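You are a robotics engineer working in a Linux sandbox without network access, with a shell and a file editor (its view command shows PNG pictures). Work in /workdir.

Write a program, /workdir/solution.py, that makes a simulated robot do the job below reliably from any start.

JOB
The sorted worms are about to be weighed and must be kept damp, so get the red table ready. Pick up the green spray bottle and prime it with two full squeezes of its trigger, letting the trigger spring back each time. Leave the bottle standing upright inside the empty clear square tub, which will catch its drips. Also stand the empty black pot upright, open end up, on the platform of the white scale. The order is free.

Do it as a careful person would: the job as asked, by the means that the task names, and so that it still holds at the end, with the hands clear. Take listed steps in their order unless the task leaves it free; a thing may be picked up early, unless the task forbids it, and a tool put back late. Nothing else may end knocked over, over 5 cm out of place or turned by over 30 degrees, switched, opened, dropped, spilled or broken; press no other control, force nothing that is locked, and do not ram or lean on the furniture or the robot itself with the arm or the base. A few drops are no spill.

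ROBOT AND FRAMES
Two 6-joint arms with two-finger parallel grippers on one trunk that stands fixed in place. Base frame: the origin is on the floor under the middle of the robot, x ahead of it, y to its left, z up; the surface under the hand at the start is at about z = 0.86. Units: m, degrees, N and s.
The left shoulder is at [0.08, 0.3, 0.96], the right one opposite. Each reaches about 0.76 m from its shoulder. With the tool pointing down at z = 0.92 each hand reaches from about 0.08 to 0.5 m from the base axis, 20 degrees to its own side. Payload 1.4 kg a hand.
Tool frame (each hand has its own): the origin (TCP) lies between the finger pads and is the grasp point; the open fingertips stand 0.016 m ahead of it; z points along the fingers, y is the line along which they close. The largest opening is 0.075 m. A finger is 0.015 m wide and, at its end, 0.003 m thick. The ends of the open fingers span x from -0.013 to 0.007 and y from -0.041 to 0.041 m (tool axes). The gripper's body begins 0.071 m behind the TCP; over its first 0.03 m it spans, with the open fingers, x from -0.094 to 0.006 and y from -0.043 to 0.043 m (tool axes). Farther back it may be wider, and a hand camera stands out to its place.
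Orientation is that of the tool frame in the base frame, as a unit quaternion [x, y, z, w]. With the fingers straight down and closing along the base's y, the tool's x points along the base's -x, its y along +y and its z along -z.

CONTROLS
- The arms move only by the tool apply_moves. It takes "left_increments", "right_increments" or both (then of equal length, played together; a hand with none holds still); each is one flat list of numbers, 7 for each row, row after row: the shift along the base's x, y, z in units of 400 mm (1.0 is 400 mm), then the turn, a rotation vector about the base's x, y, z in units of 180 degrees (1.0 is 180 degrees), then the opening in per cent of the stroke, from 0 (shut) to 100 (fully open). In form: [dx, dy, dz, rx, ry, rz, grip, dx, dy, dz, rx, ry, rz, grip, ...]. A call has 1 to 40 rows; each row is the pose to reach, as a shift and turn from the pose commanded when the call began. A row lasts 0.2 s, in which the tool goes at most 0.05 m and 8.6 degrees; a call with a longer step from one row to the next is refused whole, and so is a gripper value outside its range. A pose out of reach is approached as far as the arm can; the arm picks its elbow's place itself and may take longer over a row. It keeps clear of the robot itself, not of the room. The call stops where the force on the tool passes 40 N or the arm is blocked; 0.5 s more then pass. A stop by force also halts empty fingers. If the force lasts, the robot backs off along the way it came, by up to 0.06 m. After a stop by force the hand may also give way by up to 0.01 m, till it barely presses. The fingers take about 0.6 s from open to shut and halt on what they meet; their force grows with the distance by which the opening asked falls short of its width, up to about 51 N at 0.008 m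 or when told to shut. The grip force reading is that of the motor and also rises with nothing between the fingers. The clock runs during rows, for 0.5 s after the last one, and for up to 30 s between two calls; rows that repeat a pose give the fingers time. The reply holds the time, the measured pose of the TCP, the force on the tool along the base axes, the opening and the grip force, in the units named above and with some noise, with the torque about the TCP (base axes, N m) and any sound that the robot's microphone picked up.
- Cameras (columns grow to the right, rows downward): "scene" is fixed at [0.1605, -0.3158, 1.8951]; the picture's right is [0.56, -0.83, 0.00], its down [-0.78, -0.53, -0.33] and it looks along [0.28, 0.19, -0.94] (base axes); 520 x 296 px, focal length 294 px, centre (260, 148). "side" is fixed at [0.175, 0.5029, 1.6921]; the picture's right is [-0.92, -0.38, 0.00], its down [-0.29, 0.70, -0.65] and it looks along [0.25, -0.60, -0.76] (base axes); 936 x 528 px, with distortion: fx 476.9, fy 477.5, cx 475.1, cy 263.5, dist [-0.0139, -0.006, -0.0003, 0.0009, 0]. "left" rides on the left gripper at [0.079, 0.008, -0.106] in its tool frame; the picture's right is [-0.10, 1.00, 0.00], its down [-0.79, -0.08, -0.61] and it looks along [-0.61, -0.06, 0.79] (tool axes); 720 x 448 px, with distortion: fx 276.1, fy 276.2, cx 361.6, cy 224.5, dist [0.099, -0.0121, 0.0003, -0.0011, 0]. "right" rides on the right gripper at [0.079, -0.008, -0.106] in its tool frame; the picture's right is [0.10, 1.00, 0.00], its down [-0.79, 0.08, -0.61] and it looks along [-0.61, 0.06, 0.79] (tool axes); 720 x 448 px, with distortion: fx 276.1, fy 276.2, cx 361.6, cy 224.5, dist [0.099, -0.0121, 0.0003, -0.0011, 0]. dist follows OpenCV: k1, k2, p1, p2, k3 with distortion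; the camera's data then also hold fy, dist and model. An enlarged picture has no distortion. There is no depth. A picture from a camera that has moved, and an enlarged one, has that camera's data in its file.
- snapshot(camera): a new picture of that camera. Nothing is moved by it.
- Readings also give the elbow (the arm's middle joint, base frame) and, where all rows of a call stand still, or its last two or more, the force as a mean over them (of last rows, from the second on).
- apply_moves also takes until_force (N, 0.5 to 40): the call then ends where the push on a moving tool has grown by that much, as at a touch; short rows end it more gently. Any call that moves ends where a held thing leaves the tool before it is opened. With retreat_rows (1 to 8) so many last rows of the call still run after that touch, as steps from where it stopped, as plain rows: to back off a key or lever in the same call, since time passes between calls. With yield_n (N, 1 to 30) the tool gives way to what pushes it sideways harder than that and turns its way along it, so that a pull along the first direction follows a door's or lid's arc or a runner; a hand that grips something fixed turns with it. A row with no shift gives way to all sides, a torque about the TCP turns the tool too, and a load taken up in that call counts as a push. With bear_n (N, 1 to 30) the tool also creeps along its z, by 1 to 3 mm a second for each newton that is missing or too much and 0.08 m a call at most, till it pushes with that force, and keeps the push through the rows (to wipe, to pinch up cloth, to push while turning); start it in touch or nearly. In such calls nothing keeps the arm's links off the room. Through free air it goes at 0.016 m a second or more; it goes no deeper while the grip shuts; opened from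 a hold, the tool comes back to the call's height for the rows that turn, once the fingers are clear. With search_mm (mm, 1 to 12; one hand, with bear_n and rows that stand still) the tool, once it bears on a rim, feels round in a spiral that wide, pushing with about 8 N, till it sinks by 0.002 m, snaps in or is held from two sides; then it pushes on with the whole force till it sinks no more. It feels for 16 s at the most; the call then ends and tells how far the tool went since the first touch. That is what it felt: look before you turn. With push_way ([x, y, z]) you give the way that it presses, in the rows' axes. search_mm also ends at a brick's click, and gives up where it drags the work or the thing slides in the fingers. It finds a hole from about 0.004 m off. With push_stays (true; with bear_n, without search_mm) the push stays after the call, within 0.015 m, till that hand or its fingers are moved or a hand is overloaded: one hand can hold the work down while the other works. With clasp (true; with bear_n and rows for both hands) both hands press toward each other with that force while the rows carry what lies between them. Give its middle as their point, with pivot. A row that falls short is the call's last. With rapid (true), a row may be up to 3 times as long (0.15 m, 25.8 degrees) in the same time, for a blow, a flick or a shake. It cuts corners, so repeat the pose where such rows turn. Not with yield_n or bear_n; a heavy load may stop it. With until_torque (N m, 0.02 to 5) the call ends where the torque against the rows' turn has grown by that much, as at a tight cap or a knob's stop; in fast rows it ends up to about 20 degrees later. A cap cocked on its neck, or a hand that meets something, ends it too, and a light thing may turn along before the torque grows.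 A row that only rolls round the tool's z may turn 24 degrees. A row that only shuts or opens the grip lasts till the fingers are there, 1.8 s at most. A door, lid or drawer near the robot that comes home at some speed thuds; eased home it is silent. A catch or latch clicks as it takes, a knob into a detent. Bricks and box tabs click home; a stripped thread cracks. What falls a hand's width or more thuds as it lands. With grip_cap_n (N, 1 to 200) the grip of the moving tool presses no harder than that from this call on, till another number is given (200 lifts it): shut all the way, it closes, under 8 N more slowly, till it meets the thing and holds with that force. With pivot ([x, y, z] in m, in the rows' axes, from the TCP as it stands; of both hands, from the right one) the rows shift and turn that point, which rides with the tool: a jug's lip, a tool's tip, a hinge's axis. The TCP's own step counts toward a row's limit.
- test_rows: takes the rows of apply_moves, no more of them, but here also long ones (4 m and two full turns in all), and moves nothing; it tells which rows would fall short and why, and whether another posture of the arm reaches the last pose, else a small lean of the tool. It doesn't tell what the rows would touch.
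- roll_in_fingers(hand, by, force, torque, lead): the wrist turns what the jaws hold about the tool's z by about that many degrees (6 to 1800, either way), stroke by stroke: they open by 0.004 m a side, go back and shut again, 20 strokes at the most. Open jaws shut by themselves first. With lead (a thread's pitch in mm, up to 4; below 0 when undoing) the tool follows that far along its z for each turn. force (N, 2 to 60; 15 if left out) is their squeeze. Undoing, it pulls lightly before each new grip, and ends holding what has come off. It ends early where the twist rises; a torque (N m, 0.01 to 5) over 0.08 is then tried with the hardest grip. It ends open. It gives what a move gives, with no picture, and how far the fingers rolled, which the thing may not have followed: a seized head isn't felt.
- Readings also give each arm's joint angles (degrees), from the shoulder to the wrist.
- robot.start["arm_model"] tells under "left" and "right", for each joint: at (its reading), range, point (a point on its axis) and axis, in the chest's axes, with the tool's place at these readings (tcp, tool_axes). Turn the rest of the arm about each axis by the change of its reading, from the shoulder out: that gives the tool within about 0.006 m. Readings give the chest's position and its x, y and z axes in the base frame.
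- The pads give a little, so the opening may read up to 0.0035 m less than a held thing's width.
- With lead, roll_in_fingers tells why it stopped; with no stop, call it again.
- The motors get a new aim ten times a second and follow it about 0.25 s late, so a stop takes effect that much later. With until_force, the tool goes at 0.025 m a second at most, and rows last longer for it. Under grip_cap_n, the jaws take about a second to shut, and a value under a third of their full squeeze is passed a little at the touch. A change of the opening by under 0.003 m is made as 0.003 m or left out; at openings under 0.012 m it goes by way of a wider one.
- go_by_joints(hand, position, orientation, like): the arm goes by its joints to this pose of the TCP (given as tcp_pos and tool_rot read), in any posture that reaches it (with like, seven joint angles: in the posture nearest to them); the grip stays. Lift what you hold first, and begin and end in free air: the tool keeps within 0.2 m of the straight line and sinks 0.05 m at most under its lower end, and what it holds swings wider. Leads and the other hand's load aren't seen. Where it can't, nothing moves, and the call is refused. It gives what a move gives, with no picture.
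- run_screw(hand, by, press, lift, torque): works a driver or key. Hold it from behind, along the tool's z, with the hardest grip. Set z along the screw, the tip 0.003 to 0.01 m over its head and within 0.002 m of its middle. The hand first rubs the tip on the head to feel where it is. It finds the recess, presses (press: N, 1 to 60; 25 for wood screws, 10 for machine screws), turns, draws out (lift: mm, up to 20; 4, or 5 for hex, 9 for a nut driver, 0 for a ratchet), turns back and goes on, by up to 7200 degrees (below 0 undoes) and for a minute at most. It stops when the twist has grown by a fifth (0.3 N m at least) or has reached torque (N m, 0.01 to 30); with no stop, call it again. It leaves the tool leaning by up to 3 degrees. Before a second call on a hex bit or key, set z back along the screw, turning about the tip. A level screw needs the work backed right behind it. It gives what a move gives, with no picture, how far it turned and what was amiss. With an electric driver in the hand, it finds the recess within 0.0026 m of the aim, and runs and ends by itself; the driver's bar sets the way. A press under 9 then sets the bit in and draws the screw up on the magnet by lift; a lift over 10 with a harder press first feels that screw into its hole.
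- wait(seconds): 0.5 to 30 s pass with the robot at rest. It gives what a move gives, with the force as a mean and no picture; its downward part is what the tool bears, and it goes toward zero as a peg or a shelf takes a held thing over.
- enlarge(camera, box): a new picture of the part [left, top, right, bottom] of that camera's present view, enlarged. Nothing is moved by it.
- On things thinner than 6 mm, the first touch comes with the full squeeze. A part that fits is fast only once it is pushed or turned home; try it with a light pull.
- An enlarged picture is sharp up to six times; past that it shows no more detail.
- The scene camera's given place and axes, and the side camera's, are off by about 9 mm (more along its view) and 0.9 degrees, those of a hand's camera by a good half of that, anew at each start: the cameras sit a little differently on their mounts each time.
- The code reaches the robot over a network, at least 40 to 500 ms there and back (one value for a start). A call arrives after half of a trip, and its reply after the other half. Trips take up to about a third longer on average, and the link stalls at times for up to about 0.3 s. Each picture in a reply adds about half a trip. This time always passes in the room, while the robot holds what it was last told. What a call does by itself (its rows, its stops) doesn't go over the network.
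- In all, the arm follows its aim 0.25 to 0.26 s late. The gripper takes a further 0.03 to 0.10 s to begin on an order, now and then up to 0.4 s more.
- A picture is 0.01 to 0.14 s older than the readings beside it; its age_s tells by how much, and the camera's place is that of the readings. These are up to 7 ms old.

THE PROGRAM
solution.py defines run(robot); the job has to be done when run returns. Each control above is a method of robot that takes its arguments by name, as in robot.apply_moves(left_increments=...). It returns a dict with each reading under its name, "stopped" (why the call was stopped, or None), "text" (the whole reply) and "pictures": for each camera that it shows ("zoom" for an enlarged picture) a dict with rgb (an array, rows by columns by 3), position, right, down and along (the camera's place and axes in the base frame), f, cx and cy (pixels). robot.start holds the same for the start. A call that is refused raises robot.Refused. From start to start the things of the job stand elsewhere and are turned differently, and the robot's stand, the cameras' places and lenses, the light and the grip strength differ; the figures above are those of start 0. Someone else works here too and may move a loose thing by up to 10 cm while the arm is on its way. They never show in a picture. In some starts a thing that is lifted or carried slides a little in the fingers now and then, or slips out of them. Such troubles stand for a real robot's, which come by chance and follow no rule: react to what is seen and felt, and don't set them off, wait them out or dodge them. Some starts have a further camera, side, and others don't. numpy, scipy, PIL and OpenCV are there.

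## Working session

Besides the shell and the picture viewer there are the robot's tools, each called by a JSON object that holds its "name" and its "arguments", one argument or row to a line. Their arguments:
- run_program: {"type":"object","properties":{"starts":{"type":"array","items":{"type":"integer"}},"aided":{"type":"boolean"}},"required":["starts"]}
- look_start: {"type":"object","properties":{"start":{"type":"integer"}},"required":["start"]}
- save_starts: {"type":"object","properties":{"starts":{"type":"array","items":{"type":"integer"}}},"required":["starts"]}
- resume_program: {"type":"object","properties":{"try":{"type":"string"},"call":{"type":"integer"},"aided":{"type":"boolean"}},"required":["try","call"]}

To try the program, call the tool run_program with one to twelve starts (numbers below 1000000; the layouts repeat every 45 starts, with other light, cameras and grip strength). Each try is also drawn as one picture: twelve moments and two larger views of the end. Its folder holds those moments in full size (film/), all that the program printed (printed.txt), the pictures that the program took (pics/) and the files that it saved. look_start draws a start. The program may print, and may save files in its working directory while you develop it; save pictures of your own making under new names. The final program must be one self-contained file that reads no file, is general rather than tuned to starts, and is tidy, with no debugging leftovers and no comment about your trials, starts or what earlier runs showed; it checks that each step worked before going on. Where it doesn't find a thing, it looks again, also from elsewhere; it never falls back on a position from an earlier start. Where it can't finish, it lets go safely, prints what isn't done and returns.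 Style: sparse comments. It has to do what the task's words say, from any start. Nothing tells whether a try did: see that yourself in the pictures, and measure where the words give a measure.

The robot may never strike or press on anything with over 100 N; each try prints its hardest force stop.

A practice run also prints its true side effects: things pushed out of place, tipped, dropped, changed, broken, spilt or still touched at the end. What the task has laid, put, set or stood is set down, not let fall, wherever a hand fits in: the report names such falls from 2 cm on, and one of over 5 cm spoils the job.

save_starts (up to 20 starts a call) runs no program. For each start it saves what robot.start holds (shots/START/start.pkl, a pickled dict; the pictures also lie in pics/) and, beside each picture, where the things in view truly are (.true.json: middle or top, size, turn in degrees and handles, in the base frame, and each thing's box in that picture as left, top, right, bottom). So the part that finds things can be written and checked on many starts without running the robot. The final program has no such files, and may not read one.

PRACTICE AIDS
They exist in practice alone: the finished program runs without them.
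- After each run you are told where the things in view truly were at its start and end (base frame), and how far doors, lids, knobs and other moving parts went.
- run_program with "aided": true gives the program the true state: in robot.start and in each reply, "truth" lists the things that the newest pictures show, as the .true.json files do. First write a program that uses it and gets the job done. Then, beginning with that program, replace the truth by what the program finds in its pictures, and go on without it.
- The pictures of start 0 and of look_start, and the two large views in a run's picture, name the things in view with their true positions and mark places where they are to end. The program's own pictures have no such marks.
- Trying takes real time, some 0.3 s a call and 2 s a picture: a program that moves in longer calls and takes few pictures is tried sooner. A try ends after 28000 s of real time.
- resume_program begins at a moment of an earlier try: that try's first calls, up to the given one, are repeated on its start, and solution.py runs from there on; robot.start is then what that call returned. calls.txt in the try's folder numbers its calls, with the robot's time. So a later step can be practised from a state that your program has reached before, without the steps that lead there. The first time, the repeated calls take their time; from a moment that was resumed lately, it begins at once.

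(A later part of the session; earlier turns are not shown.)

```bash
cd /workdir && cat src/f_eyes.py src/c_shapes.py; cp -r src src_066
```

```text
# ---------------------------------------------------------------- finding things

WORKSPACE = (0.25, -0.65), (0.95, 0.75)
FAR = 0.03, 0.03, 0.02, 4, 4, 12
NEAR = 0.01, 0.01, 0.008, 2, 2, 6
CLOSE = 0.004, 0.004, 0.004, 1.5, 1.5, 4
HELD = 0.004, 0.004, 0.007, 7, 7, 7
Sighting = namedtuple('Sighting', 'pose match lookout')


def track(view, name, expected, spread, pivot):
    """A thing's pose in a hand camera's picture, or None if it is not about where it is expected."""
    shape, centre = POT_CLOSE if name == 'pot' else THINGS[name].shape, apply(expected, pivot)
    shifts = grid(0.006 * round(spread[0] / 0.003), 0.006, 0.006 * (np.arange(-2, 3) if spread is HELD else np.arange(-5, 6)))
    guesses = []
    for lean in grid(14 * (spread is HELD), 7):
        T = about(centre, from_rotvec(np.radians(lean))) @ expected
        scores = scan(shape, view, T, shifts, 0.008)
        guesses += [(scores[index], shifted(T, shifts[index])) for index in np.argsort(-scores)[:300]]
    starts = [expected]
    for _, T in sorted(guesses, key=first, reverse=True)[:300]:
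        if len(starts) < 5 and all(norm(offset(T, other)[:3]) > 0.012 for other in starts):
            starts.append(T)
    T, match = best_fit(shape, [view], starts, spread, 0.008, expected, pivot)
    for _ in range(3):
        if name == 'bottle':
            around = [turned(T, a) for a in (0, -15, 15)]
        else:
            around = [shifted(T, shift) for shift in grid(0.014, 0.014, (-0.008, 0, 0.008))]
        before, (T, match) = match, max((T, match), best_fit(shape, [view], around, spread, 0.005, expected, pivot), key=second)
        if match < before + 0.02:
            break
    SHOW('track', view, name, T, match, expected, spread, pivot)
    return T if match > THINGS[name].match * (0.65 if spread in (CLOSE, HELD) else 0.8) else None


class Lookout:
    """A camera that overlooks the table. Its error shows as a shift, which a thing at a hand reveals."""

    def __init__(self, robot, camera):
        self.robot, self.camera, self.shift, self.lasting, self.last = robot, camera, np.zeros(3), [], {}
        self.view = View(robot.start['pictures'][camera])
        self.doubt, lean, self.range = {'scene': (0.024, 1, 3), 'side': (0.015, 1, 3)}.get(camera, (0.04, 5, 0.75))
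        self.on_table, self.in_detail = (0.02, 0.02, 0.003, lean - 0.7, lean - 0.7, 20), (0.02, 0.02, 0.012, lean, lean, 20)

    def refresh(self):
        self.view = View(self.robot.snapshot(camera=self.camera)['pictures'][self.camera])

    def masked(self, view, covers):
        return view.without([(points - self.shift, margin) for points, margin in covers])

    def candidates(self, name, low, high, z, covers=()):
        thing, view = THINGS[name], self.masked(self.view, covers)
        fits = [best_fit(thing.shape, [view], [turned(T, a) for a in thing.turns], self.on_table, 0.012)
                for T in likely_places(thing.shape, view, low, high, z, thing.yaws, 5)
                if norm(offset(view.pose, T)[:3]) < self.range]
        return sorted((item for item in fits if item[1] > 0.7 * thing.match), key=second, reverse=True)

    def enlarged(self, point, radius):
        middle, half = self.view.project(point), radius / self.view.pixel(point)
        box = np.clip([middle - half, middle + half], 0, self.view.size).astype(int)
        if (box[1] - box[0]).min() < 16:
            return self.view
        return View(self.robot.enlarge(camera=self.camera, box=box.ravel().tolist())['pictures']['zoom'])

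    def inspect(self, name, T, covers):
        """A closer look at a thing that seems to stand at T."""
        thing = THINGS[name]
        view = self.masked(self.enlarged(apply(T, thing.shape.middle), thing.shape.radius + 0.04), covers)
        seen, match = best_fit(thing.shape, [view], [turned(T, a) for a in thing.turns], self.in_detail, 0.012)
        SHOW(self.camera, view, name, seen, match, T)
        return on_level(view, thing.shape, seen, T[2, 3]), match

    def find(self, name, covers, near=None, z=TABLE, steady=False):
        """A sighting of a thing, sought near a pose or else on the whole table; None if it is not seen.

        A half hidden thing fits in many ways, so with steady the last sighting stands unless another is clearly better.
        """
        area = WORKSPACE if near is None else [near[:2, 3] - self.shift[:2] + side * 0.175 for side in (-1, 1)]
        best, candidates = Sighting(None, THINGS[name].match, self), self.candidates(name, *area, z, covers)[:3]
        if steady and self.unmoved(name, covers) > max([best.match] + [rough - 0.15 for _, rough in candidates]):
            DBG('steady', self.camera, name, [round(float(r), 2) for _, r in candidates])
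            return self.last[name]
        for T, rough in candidates:
            if rough > best.match - 0.05 or best.pose is None:
                best = max(best, Sighting(*self.inspect(name, T, covers), self), key=second)
                if best.match > THINGS[name].match + 0.15:
                    break
        return None if best.pose is None else best

    def align(self, name, T, lasting):
        """Learns the shift from a thing whose pose a hand knows; one learnt from a load holds only for that load."""
        thing = THINGS[name]
        guess, shifts = shifted(T, -self.shift), grid(0.07, 0.007)
        guess = shifted(guess, shifts[scan(thing.shape, self.view, guess, shifts, 0.007).argmax()])
        view = self.enlarged(apply(guess, thing.shape.middle), thing.shape.radius + 0.04)
        starts = [shifted(guess, shift) for shift in grid(0.01, 0.01)]
        seen, match = best_fit(thing.shape, [view], starts, (0.02, 0.02, 0.012, 3, 3, 6), 0.012, guess)
        SHOW(self.camera + ' align', view, name, seen, match, guess)
        if match > 0.85 * thing.match:
            ray = seen[:3, 3] - view.pose[:3, 3]
            self.shift = T[:3, 3] - seen[:3, 3] - ray * (T[2, 3] - seen[2, 3]) / ray[2]
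            self.doubt = 0.004 * norm(ray) / abs(ray[2]) / match
            if lasting:
                self.lasting.append([*self.shift, self.doubt])
            DBG('align', self.camera, name, match, self.shift * 1000)

    def realign(self):
        if self.lasting:
            usual = np.median(self.lasting, axis=0)
            self.shift, self.doubt = usual[:3], usual[3]

    def unmoved(self, name, covers):
        """How well the picture shows a thing where this camera last saw it."""
        if name not in self.last:
            return 0.0
        T = self.last[name].pose
        seen, match = fit(THINGS[name].shape, [self.masked(self.view, covers)], T, self.on_table, 0.012)
        SHOW(self.camera + ' unmoved', self.view, name, seen, match, T)
        return match * (apart(seen, T) < 0.012)

    def confirms(self, name, covers):
        self.refresh()
        return self.unmoved(name, covers) > THINGS[name].match


def agreed(sightings):
    """One pose from the sightings of a thing: their mean where they agree, else the best match."""
    poses = [shifted(pose, lookout.shift) for pose, _, lookout in sightings]
    lead = poses[np.argmax([sighting.match for sighting in sightings])]
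    weights = [(apart(T, lead) < 0.08) / sighting.lookout.doubt ** 2 for T, sighting in zip(poses, sightings)]
    return frame(np.average([T[:3, 3] for T in poses], axis=0, weights=weights), lead[:3, :3])


# ---------------------------------------------------------------- the things

def ring(z, half_x, half_y=None, power=2.0, count=32):
    a = np.linspace(0, 2 * np.pi, count, endpoint=False)
    x, y = (np.sign(w) * np.abs(w) ** (2 / power) for w in (np.cos(a), np.sin(a)))
    return np.column_stack([half_x * x, (half_y or half_x) * y, np.full(count, z)])


def rounded(z, half_x, half_y, radius, centre=(0, 0)):
    a = np.radians([90 * corner + 22.5 * k for corner in range(4) for k in range(5)])
    signs = np.repeat([[1, 1], [-1, 1], [-1, -1], [1, -1]], 5, axis=0)
    flat = signs * [half_x - radius, half_y - radius] + radius * np.column_stack([np.cos(a), np.sin(a)])
    return np.column_stack([flat + centre, np.full(20, z)])


def slab(profile, half):
    """A side profile of (x, z) in mm, given a thickness."""
    return np.array([[x, side * half, z] for x, z in profile for side in (-1, 1)]) / 1000


def stack(*layers):
    return np.vstack(layers)


def closed(loop):
    return np.vstack([loop, loop[:1]])


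# The bottle's origin is under its neck, with the nozzle along +x.
BOTTLE = Shape([
    (stack(ring(0.003, 0.0376, 0.0244, 2.9), ring(0.008, 0.040, 0.0244, 2.9), ring(0.077, 0.040, 0.0244, 2.9),
           ring(0.0877, 0.0376, 0.023, 2.6), ring(0.1337, 0.0146)), GREEN),
    (stack(ring(0.125, 0.0132, count=16), ring(0.1616, 0.0132, count=16)), GREEN),
    (stack(ring(0.1616, 0.0163), ring(0.18, 0.0163)), ORANGE),
    (stack(ring(0.18, 0.011, count=16), ring(0.193, 0.011, count=16)), ORANGE),
    (slab([(44, 203.3), (43, 223.4), (-22.4, 220), (-31.5, 213.4), (-15.7, 191.8), (12.2, 194)], 11.3), WHITE),
    (slab([(-31.5, 213.4), (-39.4, 184.4), (-33.3, 180.8), (-15.7, 191.8)], 11.2), WHITE),
    (slab([(44, 205.8), (57.6, 205.8), (57.6, 220.6), (44, 220.6)], 7.4), ORANGE),
    (slab([(40.2, 201), (31.3, 201), (39.8, 173.3), (46.7, 173.3)], 6.3), ORANGE),
    (slab([(39.8, 173.3), (46.7, 173.3), (43.5, 155), (38.6, 155)], 6.3), ORANGE)])

POT_HEIGHT, POT_RADIUS = 0.1523, 0.0648
POT = Shape([(stack(ring(0.0, 0.0494, count=48), ring(0.1417, 0.0601, count=48)), DARK),
             (stack(ring(0.1417, POT_RADIUS, count=48), ring(POT_HEIGHT, POT_RADIUS, count=48)), DARK)])
POT_CLOSE = Shape(POT.parts, [(closed(ring(z, POT_RADIUS, count=48)), ANY) for z in (0.1417, POT_HEIGHT)])
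LYING = frame((-0.075, 0, 0.049), spin('y', 83.8))  # the pot on its side, with the open end toward +x
FALLEN_POT = Shape([(apply(LYING, points), colour) for points, colour in POT.parts])

# The scale's origin is under the middle of its body, with the keys toward -y.
PLATFORM = np.array([0.0, 0.023, 0.029])
SCALE = Shape([(stack(*(rounded(z, 0.1043, 0.096, 0.0066) for z in (0.0075, 0.0195))), WHITE),
               (stack(*(rounded(z, 0.1015, 0.0693, 0.0035, PLATFORM[:2]) for z in (0.0195, PLATFORM[2]))), WHITE)],
              [(closed(ring(0.023, 0.010) + [x, -0.0683, 0]), ANY) for x in (-0.0802, 0.0802)]
              + [(closed(rounded(0.0225, 0.0338, 0.0146, 0.001, (0, -0.0702))), ANY)])

TUB_HEIGHT, TUB_FLOOR = 0.079, 0.004
TUB = Shape(lines=[(closed(rounded(0.0774, 0.0934, 0.0934, 0.031)), WIRE),
                   (closed(rounded(0.0026, 0.076, 0.076, 0.0244)), WIRE)])

# The open left gripper's outline as its camera sees it, in mm of the tool frame; the right one is its mirror image.
FINGER_OUTLINE = (
    [(-44.8, -37.5, -37.1), (-17.5, -37.5, 3.5), (-5.4, -37.5, 16.4), (4.7, -37.5, 16.3), (6.8, -39.1, 14.2),
     (7.1, -43.6, -12.7), (7.7, -60.3, -54.4), (7.7, -60.4, -62.2), (-25.0, -60.0, -62.5)],
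    [(-27.0, 61.4, -69.1), (5.3, 61.3, -69.1), (7.5, 59.4, -50.2), (7.5, 44.1, -13.4), (6.8, 39.7, 13.7),
     (5.9, 37.5, 14.9), (-4.0, 37.5, 15.0), (-15.2, 37.5, 3.0), (-35.0, 37.6, -28.5)],
    [(8.5, 34.9, -64.2), (7.8, 4.9, -64.0)])
```

```bash
cd /workdir && ls runs | tail -8; grep -n "take \|slid\|Setback\|shut\|load " runs/066_start180/log.txt | head -60; cat runs/066_start180/printed.txt | tail -12
```

```text
061_start178
062_start178
063_start178
064_start177
065_start177
066_start176
066_start180
066_start185
23:38s take pot left z0.131 a0 p43
29:53s shut 0.0084
32:53s load 0.0084 [ 3.3  0.3 -0.6] [ 0.3  0.8 -6.1]
33:53s slid [-2.3  0.4 -0.9]
36:56s load 0.0084 [ 0.5  0.1 -0.1] [-0.1  0.2  0.4]
52:82s take pot left z0.132 a0 p45
56:95s shut 0.0096
59:95s load 0.0096 [2.1 6.6 0.8] [-0.4  0.5 -5.5]
60:95s slid [-3.5 -4.  -1.3]
63:98s load 0.0087 [-0.3 -1.  -0.2] [-7.3 -1.   2.6]
78:122s take pot left z0.134 a0 p30
84:142s shut 0.0111
87:142s load 0.0111 [ -2.4  -0.7 -13.1] [-1.7  8.3 10. ]
88:142s slid [ 2.2  2.4 12. ]
101:156s take pot left z0.135 a0 p32
107:174s shut 0.0102
110:174s load 0.0102 [-2.3 -4.8 -0.5] [ 0.9 -0.6 -1.6]
111:174s slid [2.2 2.4 0. ]
114:178s load 0.0084 [-0.3  0.2 -0.1] [ 9.8 -3.4 -0.4]
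129:201s take pot left z0.137 a0 p21
133:216s shut 0.0129
136:216s load 0.0129 [ 0.2  3.4 -1.5] [-0.   1.   0.5]
137:216s slid [-1.2 -3.   1.2]
140:218s load 0.0111 [ 0.4  0.1 -0.3] [ 5.4 -2.2  2.6]
157:236s take pot left z0.138 a0 p22
163:253s shut 0.0123
166:253s load 0.0123 [-1.8  0.  -8.8] [-2.4 -2.1  8.4]
167:253s slid [0.8 0.1 8.8]
170:256s load 0.0105 [0.9 2.8 0.7] [-10.3  -2.8  -4.1]
186:282s take pot left z0.140 a0 p15
190:297s shut 0.0144
193:297s load 0.0144 [-1.2 -0.3 -4.1] [1.4 1.4 2.8]
194:297s slid [0.2 2.  2.6]
197:300s load 0.0132 [ 0.4 -0.5 -0.7] [-5.  -0.4 -1.6]
212:324s take pot left z0.140 a0 p16
216:338s shut 0.0153
219:338s load 0.0153 [-0.3  0.9 -1.5] [0.6 1.5 0.7]
220:338s slid [1.2 0.3 1.5]
223:340s load 0.0135 [ 1.4  0.4 -0.4] [-1.7 -0.9 -4.8]
359s observe {bottle:(0.725,-0.173,0.860 y85 t0) pot:(0.601,0.262,0.859 y-0 t0) scale:(0.465,0.005,0.860 y-61 t0) tub:(0.419,-0.442,0.859 y35 t0)} {pot:2}
45,36,16 open 8.4>8.4 tilt 0>0 rel [ 0. -0. -0.] seen dz -1>-1 turn 0
45,36,6 open 9.6>8.7 tilt 0>8 rel [-0. -8. -8.] seen dz -1>-1 turn 8
(32, 0.02, 0.031, 18) the pot has slid in the fingers
32,31,8 open 10.2>8.4 tilt 1>11 rel [ 3. 12. -9.] seen dz 0>0 turn 10
22,26,20 open 12.9>11.1 tilt 0>6 rel [ 5.  5. -6.] seen dz 1>2 turn 6
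(22, 0.024, 0.026, 20) stopped in row 6 (left hand): the held thing left the tool; the commanded pose is now the measured one
22,26,10 open 12.3>10.5 tilt 0>10 rel [  7. -10. -11.] seen dz 9>8 turn 11
16,22,20 open 14.4>13.2 tilt 1>5 rel [ 1. -5. -5.] seen dz 3>3 turn 5
16,22,10 open 15.3>13.5 tilt 0>3 rel [ 6. -2. -4.] seen dz 2>2 turn 5
```

```bash
cd /workdir && sed -n 76,100p runs/066_start180/log.txt; sed -n 157,185p runs/066_start180/log.txt
```

```text
122s align side pot 0.5256 [7.  2.7 0. ]
122s observe {bottle:(0.726,-0.168,0.860 y85 t0) pot:(0.533,0.278,0.860 y-2 t0) scale:(0.466,0.010,0.860 y-61 t0) tub:(0.421,-0.437,0.859 y35 t0)} {}
122s take pot left z0.134 a0 p30
   #32 track pot 0.69 (0.528,0.277,0.863 y-1 t1) d[-4.  -4.1  0. ]
   #33 track pot 0.64 (0.525,0.275,0.861 y3 t2) d[-2.5 -2.4 -2.6]
132s grasp error [-3.  -0.5 -2. ] [-0.6 -1.7  3.7]
   #34 track pot 0.59 (0.525,0.273,0.861 y5 t2) d[-0.2 -2.2  0.3]
138s grasp error [-0.3 -2.   1.2] [-0.1 -1.1  1.5]
142s shut 0.0111
    truth black [0.523, 0.275, 0.937] -155.0 1 [0.859, 1.016]
   #35 track pot 0.60 (0.494,0.264,0.850 y15 t6) d[-31.8  -9.5 -11.1]
142s load 0.0111 [ -2.4  -0.7 -13.1] [-1.7  8.3 10. ]
142s slid [ 2.2  2.4 12. ]
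144s let go [-0.1  0.2  0.1]
151s parked left [0.7 0.6 2.9]
   #36 scene pot 0.64 (0.534,0.288,0.855 y-3 t2) d[ 1.1  3.2 -4.1]
   #37 side pot 0.47 (0.520,0.280,0.863 y-4 t0) d[-0.8  2.4  4.1]
151s observe {bottle:(0.726,-0.168,0.860 y85 t0) pot:(0.527,0.281,0.859 y-3 t0) scale:(0.466,0.010,0.860 y-61 t0) tub:(0.421,-0.437,0.859 y35 t0)} {pot:2}
    truth black [0.524, 0.276, 0.936] -154.0 0 [0.86, 1.013]
   #38 track pot 0.72 (0.523,0.281,0.855 y-1 t2) d[-3.8 -0.6 -4. ]
   #39 scene align pot 0.66 (0.532,0.289,0.856 y-3 t2) d[-0.7  6.9 -4. ]
156s align scene pot 0.6591 [ -5.9 -11.7   0. ]
   #40 side align pot 0.33 (0.521,0.276,0.852 y-1 t1) d[ 1.8  2.1 -7.6]
156s align side pot 0.3299 [ 6.3 -3.4 -0. ]
156s observe {bottle:(0.727,-0.176,0.860 y85 t0) pot:(0.526,0.277,0.860 y-1 t0) scale:(0.466,0.003,0.861 y-61 t0) tub:(0.421,-0.445,0.859 y35 t0)} {}
236s take pot left z0.138 a0 p22
   #60 track pot 0.75 (0.548,0.258,0.863 y5 t1) d[-2.1 -5.2 -0.9]
   #61 track pot 0.57 (0.544,0.257,0.863 y4 t3) d[-3.6 -0.8  0. ]
247s grasp error [ 2.3 -2.5 -2.4] [ 0.7  3.  -1. ]
   #62 track pot 0.63 (0.544,0.258,0.863 y4 t4) d[-0.1  0.5  0.4]
250s grasp error [ 0.4 -0.1 -0. ] [ 0.2  0.4 -0.4]
253s shut 0.0123
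    truth black [0.556, 0.256, 0.937] -154.0 0 [0.86, 1.013]
   #63 track pot 0.53 (0.539,0.248,0.851 y12 t2) d[ -4.8  -9.8 -11.9]
253s load 0.0123 [-1.8  0.  -8.8] [-2.4 -2.1  8.4]
253s slid [0.8 0.1 8.8]
    truth black [0.564, 0.246, 0.956] -156.0 10 [0.869, 1.043]
   #64 track pot 0.62 (0.548,0.225,0.874 y7 t11) d[ 10.3 -22.5  -7.5]
256s load 0.0105 [0.9 2.8 0.7] [-10.3  -2.8  -4.1]
262s lower -6 [-1.4  0.  -5.7] [-0.4  0.4 -0. ]
264s lower -14 [ 0.3 -0.6 -6.8] [-0.7 -0.7 -0. ]
265s lower -22 [ 1.9 -0.6 -6.8] [-0.6 -1.8  0.2]
268s let go [0.2 0.1 0.6]
276s parked left [1.7 2.2 1.1]
   #65 scene pot 0.67 (0.585,0.274,0.853 y1 t2) d[ 2.   5.  -6.8]
   #66 side pot 0.50 (0.568,0.265,0.862 y-6 t0) d[-1.2  2.8  4.7]
276s observe {bottle:(0.727,-0.167,0.860 y85 t0) pot:(0.578,0.266,0.859 y1 t0) scale:(0.467,0.011,0.860 y-61 t0) tub:(0.421,-0.436,0.859 y35 t0)} {pot:2}
    truth black [0.573, 0.261, 0.936] -164.0 0 [0.86, 1.013]
   #67 track pot 0.72 (0.573,0.269,0.865 y-1 t2) d[-4.6  2.4  5.8]
   #68 scene align pot 0.65 (0.585,0.274,0.854 y-0 t2) d[ 5.3  4.5 -6.3]
282s align scene pot 0.6508 [-10.3  -8.2   0. ]
   #69 side align pot 0.56 (0.569,0.265,0.861 y0 t0) d[1.2 1.5 1.1]
282s align side pot 0.5553 [5.5 1.2 0. ]
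282s observe {bottle:(0.723,-0.170,0.860 y85 t0) pot:(0.574,0.265,0.860 y-1 t0) scale:(0.463,0.008,0.860 y-61 t0) tub:(0.418,-0.439,0.859 y35 t0)} {}
```

```bash
cd /workdir && python3 m.py 066_start180 33,34,35,61,62,63,64,21,22 3; cat m.py
```

```text
runs/066_start180 9
import sys,glob,cv2,numpy as np
# m.py RUNGLOB first last [cols]
d=sorted(glob.glob('runs/'+sys.argv[1]+'*'))[-1]
fs=sorted(glob.glob(d+'/v[0-9]*.jpg'))
if ',' in sys.argv[2]: want=[int(x) for x in sys.argv[2].split(',') if x]; cols=int(sys.argv[3]) if len(sys.argv)>3 else 3
else: want=range(int(sys.argv[2]),int(sys.argv[3])+1); cols=int(sys.argv[4]) if len(sys.argv)>4 else 3
ims=[cv2.imread(f) for f in fs if int(f.split('/')[-1][1:4]) in want]
while len(ims)%cols: ims.append(ims[0]*0)
cv2.imwrite('view/m.jpg',np.vstack([np.hstack(ims[i:i+cols]) for i in range(0,len(ims),cols)]))
print(d,len(ims))
```

View /workdir/view/m.jpg

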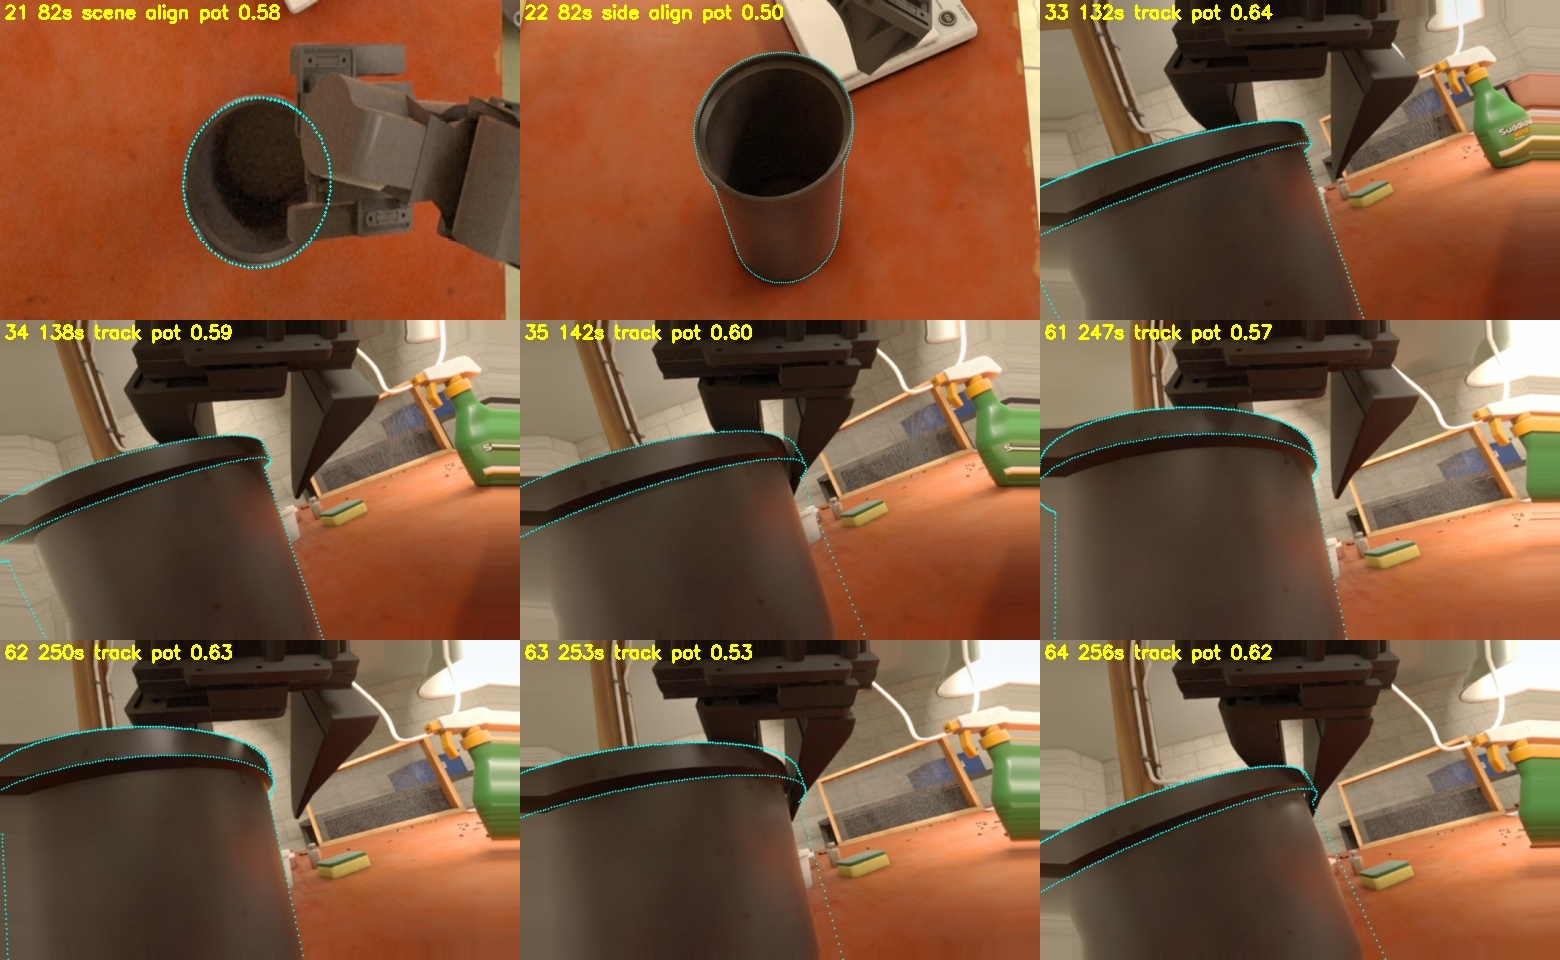

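```bash
cd /workdir && cat src/b_vis.py; cat dev.py; ls runs/066_start180 | head -20
```

```text
# ---------------------------------------------------------------- pictures

ANY, GREEN, ORANGE, WHITE, DARK, WIRE = range(6)


class View:
    """A picture as an undistorted pinhole camera, with a map for each colour."""

    def __init__(self, picture, pose=None):
        rgb, self.f = np.ascontiguousarray(picture['rgb'][..., :3]), picture['f']
        self.centre = np.array([picture['cx'], picture['cy']]) - 0.5
        self.size = np.array(rgb.shape[1::-1])
        self.valid = np.pad(np.ones(self.size[::-1] - 6, np.uint8), 3)
        if picture.get('dist') is not None:
            lens, ideal = (np.array([[self.f, 0, self.centre[0]], [0, fy, self.centre[1]], [0, 0, 1]])
                           for fy in (picture.get('fy', self.f), self.f))
            distortion = np.array(picture['dist'], float)
            maps = cv2.initUndistortRectifyMap(lens, distortion, None, ideal, rgb.shape[1::-1], cv2.CV_32FC2)
            rgb, self.valid = sample(rgb, maps[0]), sample(self.valid, maps[0]) * self.valid
        self.pose = camera_pose(picture) if pose is None else pose
        self.rgb = cv2.GaussianBlur(rgb.astype(np.float32), (0, 0), 0.7)
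        r, g, b = cv2.split(self.rgb + 4)
        light, green, blue = np.maximum(r, g), g / r, b / r
        yellow = green - 0.28 - 0.74 * blue
        pale = b / (r + 26)
        ridge = ramp(pale - cv2.morphologyEx(pale, cv2.MORPH_OPEN, np.ones((5, 5))), 0.012, 0.045)
        self.maps = {
            GREEN: ramp(yellow, 0.1, 0.4) * ramp(green, 0.5, 0.9),
            ORANGE: (np.maximum(ramp(yellow, 0.03, 0.13), ramp(blue, 0.14, 0.07))
                     * ramp(r, 70, 110) * ramp(green, 1.0, 0.8) * ramp(blue, 0.5, 0.3)),
            WHITE: ramp(blue, 0.35, 0.55) * ramp(light, 55, 95) * ramp(yellow, 0.2, 0.1),
            DARK: ramp(light, 120, 50) * ramp(green, 0.28, 0.45),
            WIRE: cv2.dilate(ridge, np.ones((3, 3)))}

    def project(self, points):
        local = (points - self.pose[:3, 3]) @ self.pose[:3, :3]
        return self.centre + self.f * local[..., :2] / np.maximum(local[..., 2:], 0.01)

    def pixel(self, point):
        """The size of a pixel at a point."""
        return max((point - self.pose[:3, 3]) @ self.pose[:3, 2], 0.05) / self.f

    def inside(self, pixels):
        at = np.clip(pixels, 0, self.size - 1).astype(int)
        return self.valid[at[..., 1], at[..., 0]] > 0

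    def without(self, covers):
        """The view, blind where bodies given as (corner points, margin) are in the way."""
        view = copy(self)
        view.valid = self.valid.copy()
        for points, margin in covers:
            hull = cv2.convexHull(self.project(points).astype(np.int32))
            cv2.fillConvexPoly(view.valid, hull, 0)
            cv2.polylines(view.valid, [hull], True, 0, int(2 * margin / self.pixel(points.mean(0))) + 1)
        return view


def camera_pose(picture):
    axes = np.column_stack([picture[k] for k in ('right', 'down', 'along')])
    return frame(picture['position'], Rotation.from_matrix(axes).as_matrix())


def sample(image, pixels):
    return cv2.remap(image, pixels.astype(np.float32), None, cv2.INTER_LINEAR, borderMode=cv2.BORDER_REPLICATE)


class Shape:
    """Coloured convex parts and free lines, whose outline can be drawn for any camera."""

    def __init__(self, parts=(), lines=()):
        self.parts = [(np.array(points, float), colour) for points, colour in parts]
        self.lines = [(np.array(points, float), colour) for points, colour in lines]
        self.planes = [np.unique(ConvexHull(points).equations.round(6), axis=0) for points, _ in self.parts]
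        self.points = np.vstack([points for points, _ in self.parts + self.lines])
        self.middle = (self.points.min(0) + self.points.max(0)) / 2
        self.radius = norm(self.points - self.middle, axis=1).max()

    def outline(self, view, T, spacing):
        """Visible outline points (own frame), their outward normals in the picture, and their colours."""
        chains = []
        for points, colour in self.parts:
            hull = cv2.convexHull(view.project(apply(T, points)).astype(np.float32), returnPoints=False)[:, 0]
            chains.append((points[np.r_[hull, hull[0]]], colour))
        found = []
        for index, (chain, colour) in enumerate(chains + self.lines):
            steps = np.diff(view.project(apply(T, chain)), axis=0)
            length = norm(steps, axis=1) + 1e-9
            ends = np.cumsum(length)
            at = np.arange(min(spacing, ends[-1]) / 2, ends[-1], max(spacing, ends[-1] / 300))
            i = np.searchsorted(ends, at)
            points = chain[i + 1] + (chain[i] - chain[i + 1]) * ((ends[i] - at) / length[i])[:, None]
            normals = steps[i, ::-1] * [1, -1] / length[i, None]
            found.append(np.column_stack([points, normals, np.tile([colour, index], (len(i), 1))]))
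        found = np.vstack(found)
        eye = apply(inv(T), view.pose[:3, 3])
        outward = found[:, 3:5] @ view.pose[:3, :2].T @ T[:3, :3]
        rays = found[:, :3] + 0.0008 * outward - eye
        seen = np.ones(len(found), bool)
        for index, planes in enumerate(self.planes):
            slope = rays @ planes[:, :3].T + 1e-12
            t = -(planes[:, :3] @ eye + planes[:, 3]) / slope
            enter, leave = np.where(slope < 0, t, 0).max(1), np.where(slope > 0, t, 9).min(1)
            hides = (enter < 1 - 0.003 / norm(rays, axis=1)) | (found[:, 5] == self.parts[index][1])
            seen &= ~((enter < leave) & hides & (found[:, 6] != index))
        return found[seen, :3], found[seen, 3:5], found[seen, 5].astype(int)


def edge_strength(view, pixels, normals, colours, reach, width):
    """For each outline point, how much each step along its normal looks like its edge or line."""
    pad = width + 4
    line = pixels[:, None] + np.arange(-reach - pad, reach + pad + 1)[:, None] * normals[:, None]
    along = normals[:, None, ::-1] * [1, -1]
    rgb = sum(sample(view.rgb, line + k * along) for k in (-2, 0, 2)) / 3

    def at(profile, k):
        return profile[:, pad - 1 + k:profile.shape[1] - pad + 1 + k]

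    contrast = norm(at(rgb, 1) - at(rgb, -1), axis=2) / (6 + 0.05 * at(rgb, 0).max(2))
    blue = rgb[..., 2] / (rgb[..., 0] + 30)
    ridge = np.maximum(at(blue, 0) - np.maximum(at(blue, width), at(blue, -width)), 0) / 0.025
    contrast = np.where(colours[:, None] == WIRE, ridge, contrast)
    peak = (contrast[:, 1:-1] >= contrast[:, :-2]) & (contrast[:, 1:-1] > contrast[:, 2:])
    strength = contrast ** 2 / (1 + contrast ** 2)
    for colour in set(colours) - {ANY, WIRE}:
        rows = colours == colour
        share = sample(view.maps[colour], line[rows])
        strength[rows] *= 0.2 + 0.8 * at(share, -2) * (1 - 0.7 * at(share, 3))
    return strength[:, 1:-1] * peak * view.inside(at(line, 0))[:, 1:-1]


def fit(shape, views, T, spread, reach, prior=None, pivot=(0, 0, 0)):
    """Moves a pose until the shape's outline lies on the pictures' edges; gives the pose and its match (0 to 1).

    spread holds the doubt of the prior pose at the shape's pivot, in x, y, z (m) and about them (degrees).
    """
    prior, pivot = T if prior is None else prior, frame(pivot)
    stiffness = np.diag(1 / np.r_[spread[:3], np.radians(spread[3:])] ** 2)
    pixel = min(view.pixel(apply(T, shape.middle)) for view in views)
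    blur, last = max(reach / pixel / 2, 1.5), False
    while True:
        span = int(2.5 * blur) + 2
        steps = np.arange(-span, span + 1)
        jacobians, strengths, count = [], [], 0
        for view in views:
            size = view.pixel(apply(T, shape.middle))
            points, normals, colours = shape.outline(view, T, max(2.5, 0.003 / size))
            world = apply(T, points)
            pixels = view.project(world)
            keep = view.inside(pixels)
            count += len(keep)
            if keep.sum() < 8:
                continue
            world, pixels, normals = world[keep], pixels[keep], normals[keep]
            push = np.column_stack([view.f * normals, -((pixels - view.centre) * normals).sum(1)]) @ view.pose[:3, :3].T
            push /= ((world - view.pose[:3, 3]) @ view.pose[:3, 2])[:, None]
            jacobians.append(np.column_stack([push, np.cross(world - (T @ pivot)[:3, 3], push)]))
            strengths.append(edge_strength(view, pixels, normals, colours[keep], span, int(np.clip(0.004 / size, 2, 8))))
        if not jacobians:
            return T, 0.0
        J, strength = np.vstack(jacobians), np.vstack(strengths)
        change, strayed = np.zeros(6), offset(prior @ pivot, T @ pivot)
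        if last:
            match = (strength * np.exp(-steps ** 2 / 8)).max(1).sum() / max(len(J), min(0.4 * count, 80))
            return T, match - 0.003 * strayed @ stiffness @ strayed
        for _ in range(6):
            weights = strength * np.exp(-(steps - (J @ change)[:, None]) ** 2 / (2 * blur ** 2))
            total = weights.sum(1) + 1e-9
            trust = total / (total + 0.15) / (blur ** 2 * 6)
            change = np.linalg.solve(J.T @ (J * trust[:, None]) + stiffness,
                                     J.T @ (trust * (weights @ steps) / total) - stiffness @ strayed)
        T, last, blur = moved(T @ pivot, change) @ inv(pivot), blur < 1.3, max(blur * 0.7, 1.2)


def scan(shape, view, T, shifts, step):
    """How well the outline parts the picture's colours when the pose is shifted by each of shifts."""
    size = view.pixel(apply(T, shape.middle))
    points, normals, colours = shape.outline(view, T, max(2.5, 0.008 / size))
    pixels = view.project(apply(T, points) + shifts[:, None])
    seen = view.inside(pixels) & (colours != ANY)
    across, scores = normals * max(1.5, 0.5 * step / size), np.zeros(pixels.shape[:2])
    for colour in set(colours) - {ANY}:
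        pick, image = colours == colour, view.maps[colour]
        at, side = pixels[:, pick], across[pick]
        if colour == WIRE:
            scores[:, pick] = sample(image, at) - (sample(image, at - 3 * side) + sample(image, at + 3 * side)) / 2
        else:
            scores[:, pick] = sample(image, at - side) - sample(image, at + side)
    return (scores * seen).sum(1) / np.maximum(seen.sum(1), min(0.6 * len(points), 45) + 1)


def grid(half, step, heights=(0.0,)):
    line = np.arange(-half, half + 1e-6, step)
    return np.array(list(itertools.product(line, line, heights)))


def likely_places(shape, view, low, high, z, yaws, count):
    """The best few upright poses within a rectangle of the table."""
    found, shifts = [], grid(0.06, 0.008)
    for x, y in itertools.product(*(np.arange(a + 0.06, b + 0.06, 0.12) for a, b in zip(low, high))):
        if (np.abs(view.project(apply(standing(x, y, 0, z), shape.middle)) - view.size / 2) < view.size / 2 + 30).all():
            for yaw in yaws:
                scores = scan(shape, view, standing(x, y, yaw, z), shifts, 0.008)
                found.append((scores.max(), shifted(standing(x, y, yaw, z), shifts[scores.argmax()])))
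    places = []
    for score, T in sorted(found, key=first, reverse=True):
        if len(places) < count and score > 0.04 and all(apart(T, other) > 0.04 for other in places):
            places.append(T)
    return places


def best_fit(shape, views, starts, *how):
    return max((fit(shape, views, T, *how) for T in starts), key=second)


def turned(T, degrees):
    return T @ frame(R=spin('z', degrees))


def on_level(view, shape, T, z):
    """Slides a pose along the line of sight until its base is at height z."""
    ray = apply(T, shape.middle) - view.pose[:3, 3]
    return standing(*(T[:3, 3] + ray * (z - T[2, 3]) / ray[2])[:2], bearing(T[:, 0]), z)

import glob,json,pickle,sys,os,time
for _f in sorted(glob.glob('/workdir/src/[a-y]_*.py')): exec(compile(open(_f).read(),_f,'exec'))
from mont import mont
from data import dataset,pic
np.set_printoptions(precision=4,suppress=True,linewidth=200)
def load(f):
    p=json.load(open(f[:-4]+'.json')); p['rgb']=cv2.imread(f)[:,:,::-1].copy(); return p
def shot(n): return pickle.load(open(f'/workdir/shots/{n}/start.pkl','rb'))
SHOTS=sorted(int(d) for d in os.listdir('/workdir/shots') if os.path.exists(f'/workdir/shots/{d}/start.pkl'))
def hand_pose(o,h): return frame(o[h+'_tcp_pos'],Rotation.from_quat(o[h+'_tool_rot']).as_matrix())
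def draw(view,items,k=1,crop=None):
    im=np.clip(view.rgb[:,:,::-1],0,255).astype(np.uint8).copy()
    if k!=1: im=cv2.resize(im,None,fx=k,fy=k,interpolation=cv2.INTER_CUBIC)
    for j,(shape,T) in enumerate(items):
        X,n,c=shape.outline(view,T,4/k)
        for u in view.project(apply(T,X)):
            if abs(u).max()<5000: cv2.circle(im,tuple(np.round((u+.5)*k-.5).astype(int).tolist()),1 if k>1.5 else 0,[(255,255,0),(255,0,255),(255,0,0),(0,255,255)][j%4],-1)
    if crop:
        shape,T=items[0]; u=view.project(apply(T,shape.middle))*k; h=crop*shape.radius/view.pixel(apply(T,shape.middle))*k
        im=cv2.warpAffine(im,np.array([[150/h,0,150-u[0]*150/h],[0,150/h,150-u[1]*150/h]]),(300,300),flags=cv2.INTER_AREA)
    return im
def truth_poses(T):
    if isinstance(T,list): T={t['name']:t for t in T}
    o={}
    if 'water mister' in T:
        b=T['water mister']; c=np.array(b['centre'])+0.01*spin('z',b['yaw'])[:,0]; o['bottle']=standing(c[0],c[1],b['yaw']+180)
    if 'black pot' in T: o['pot']=standing(*T['black pot']['centre'][:2])
    if 'scale platform' in T: o['scale']=standing(*T['scale platform']['top'][:2],T['scale']['yaw'] if 'scale' in T else T['scale platform']['yaw'])@frame((0,-.023,0))
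    if 'clear weighing tub' in T: o['tub']=standing(*T['clear weighing tub']['centre'][:2],T['clear weighing tub']['yaw'])
    return o
SH=dict(bottle=BOTTLE,pot=POT,scale=SCALE,tub=TUB); LONG=dict(bottle='water mister',pot='black pot',scale='scale platform',tub='clear weighing tub')
def all_sets(): return list(dataset('009*'))+list(dataset('010*'))
def LOG(*a): pass
def DBG(*a): pass
class Fake:
    def __init__(s,n): s.start=shot(n)
def layout(n):
    tr=[]
    for c in('scene','side','left','right'): tr+=json.load(open(f'/workdir/shots/{n}/pics/000_{c}.true.json'))['things']
    return truth_poses(tr)
def SHOW(*a): pass
calls.txt
film
film.png
log.txt
moves.pkl
pics
printed.txt
solution.py
v001.pkl
v001_scene.jpg
v002.pkl
v002_scene.jpg
v003.pkl
v003_scene.jpg
v004.pkl
v004_scene.jpg
v005.pkl
v005_side.jpg
v006.pkl
v006_side.jpg
```

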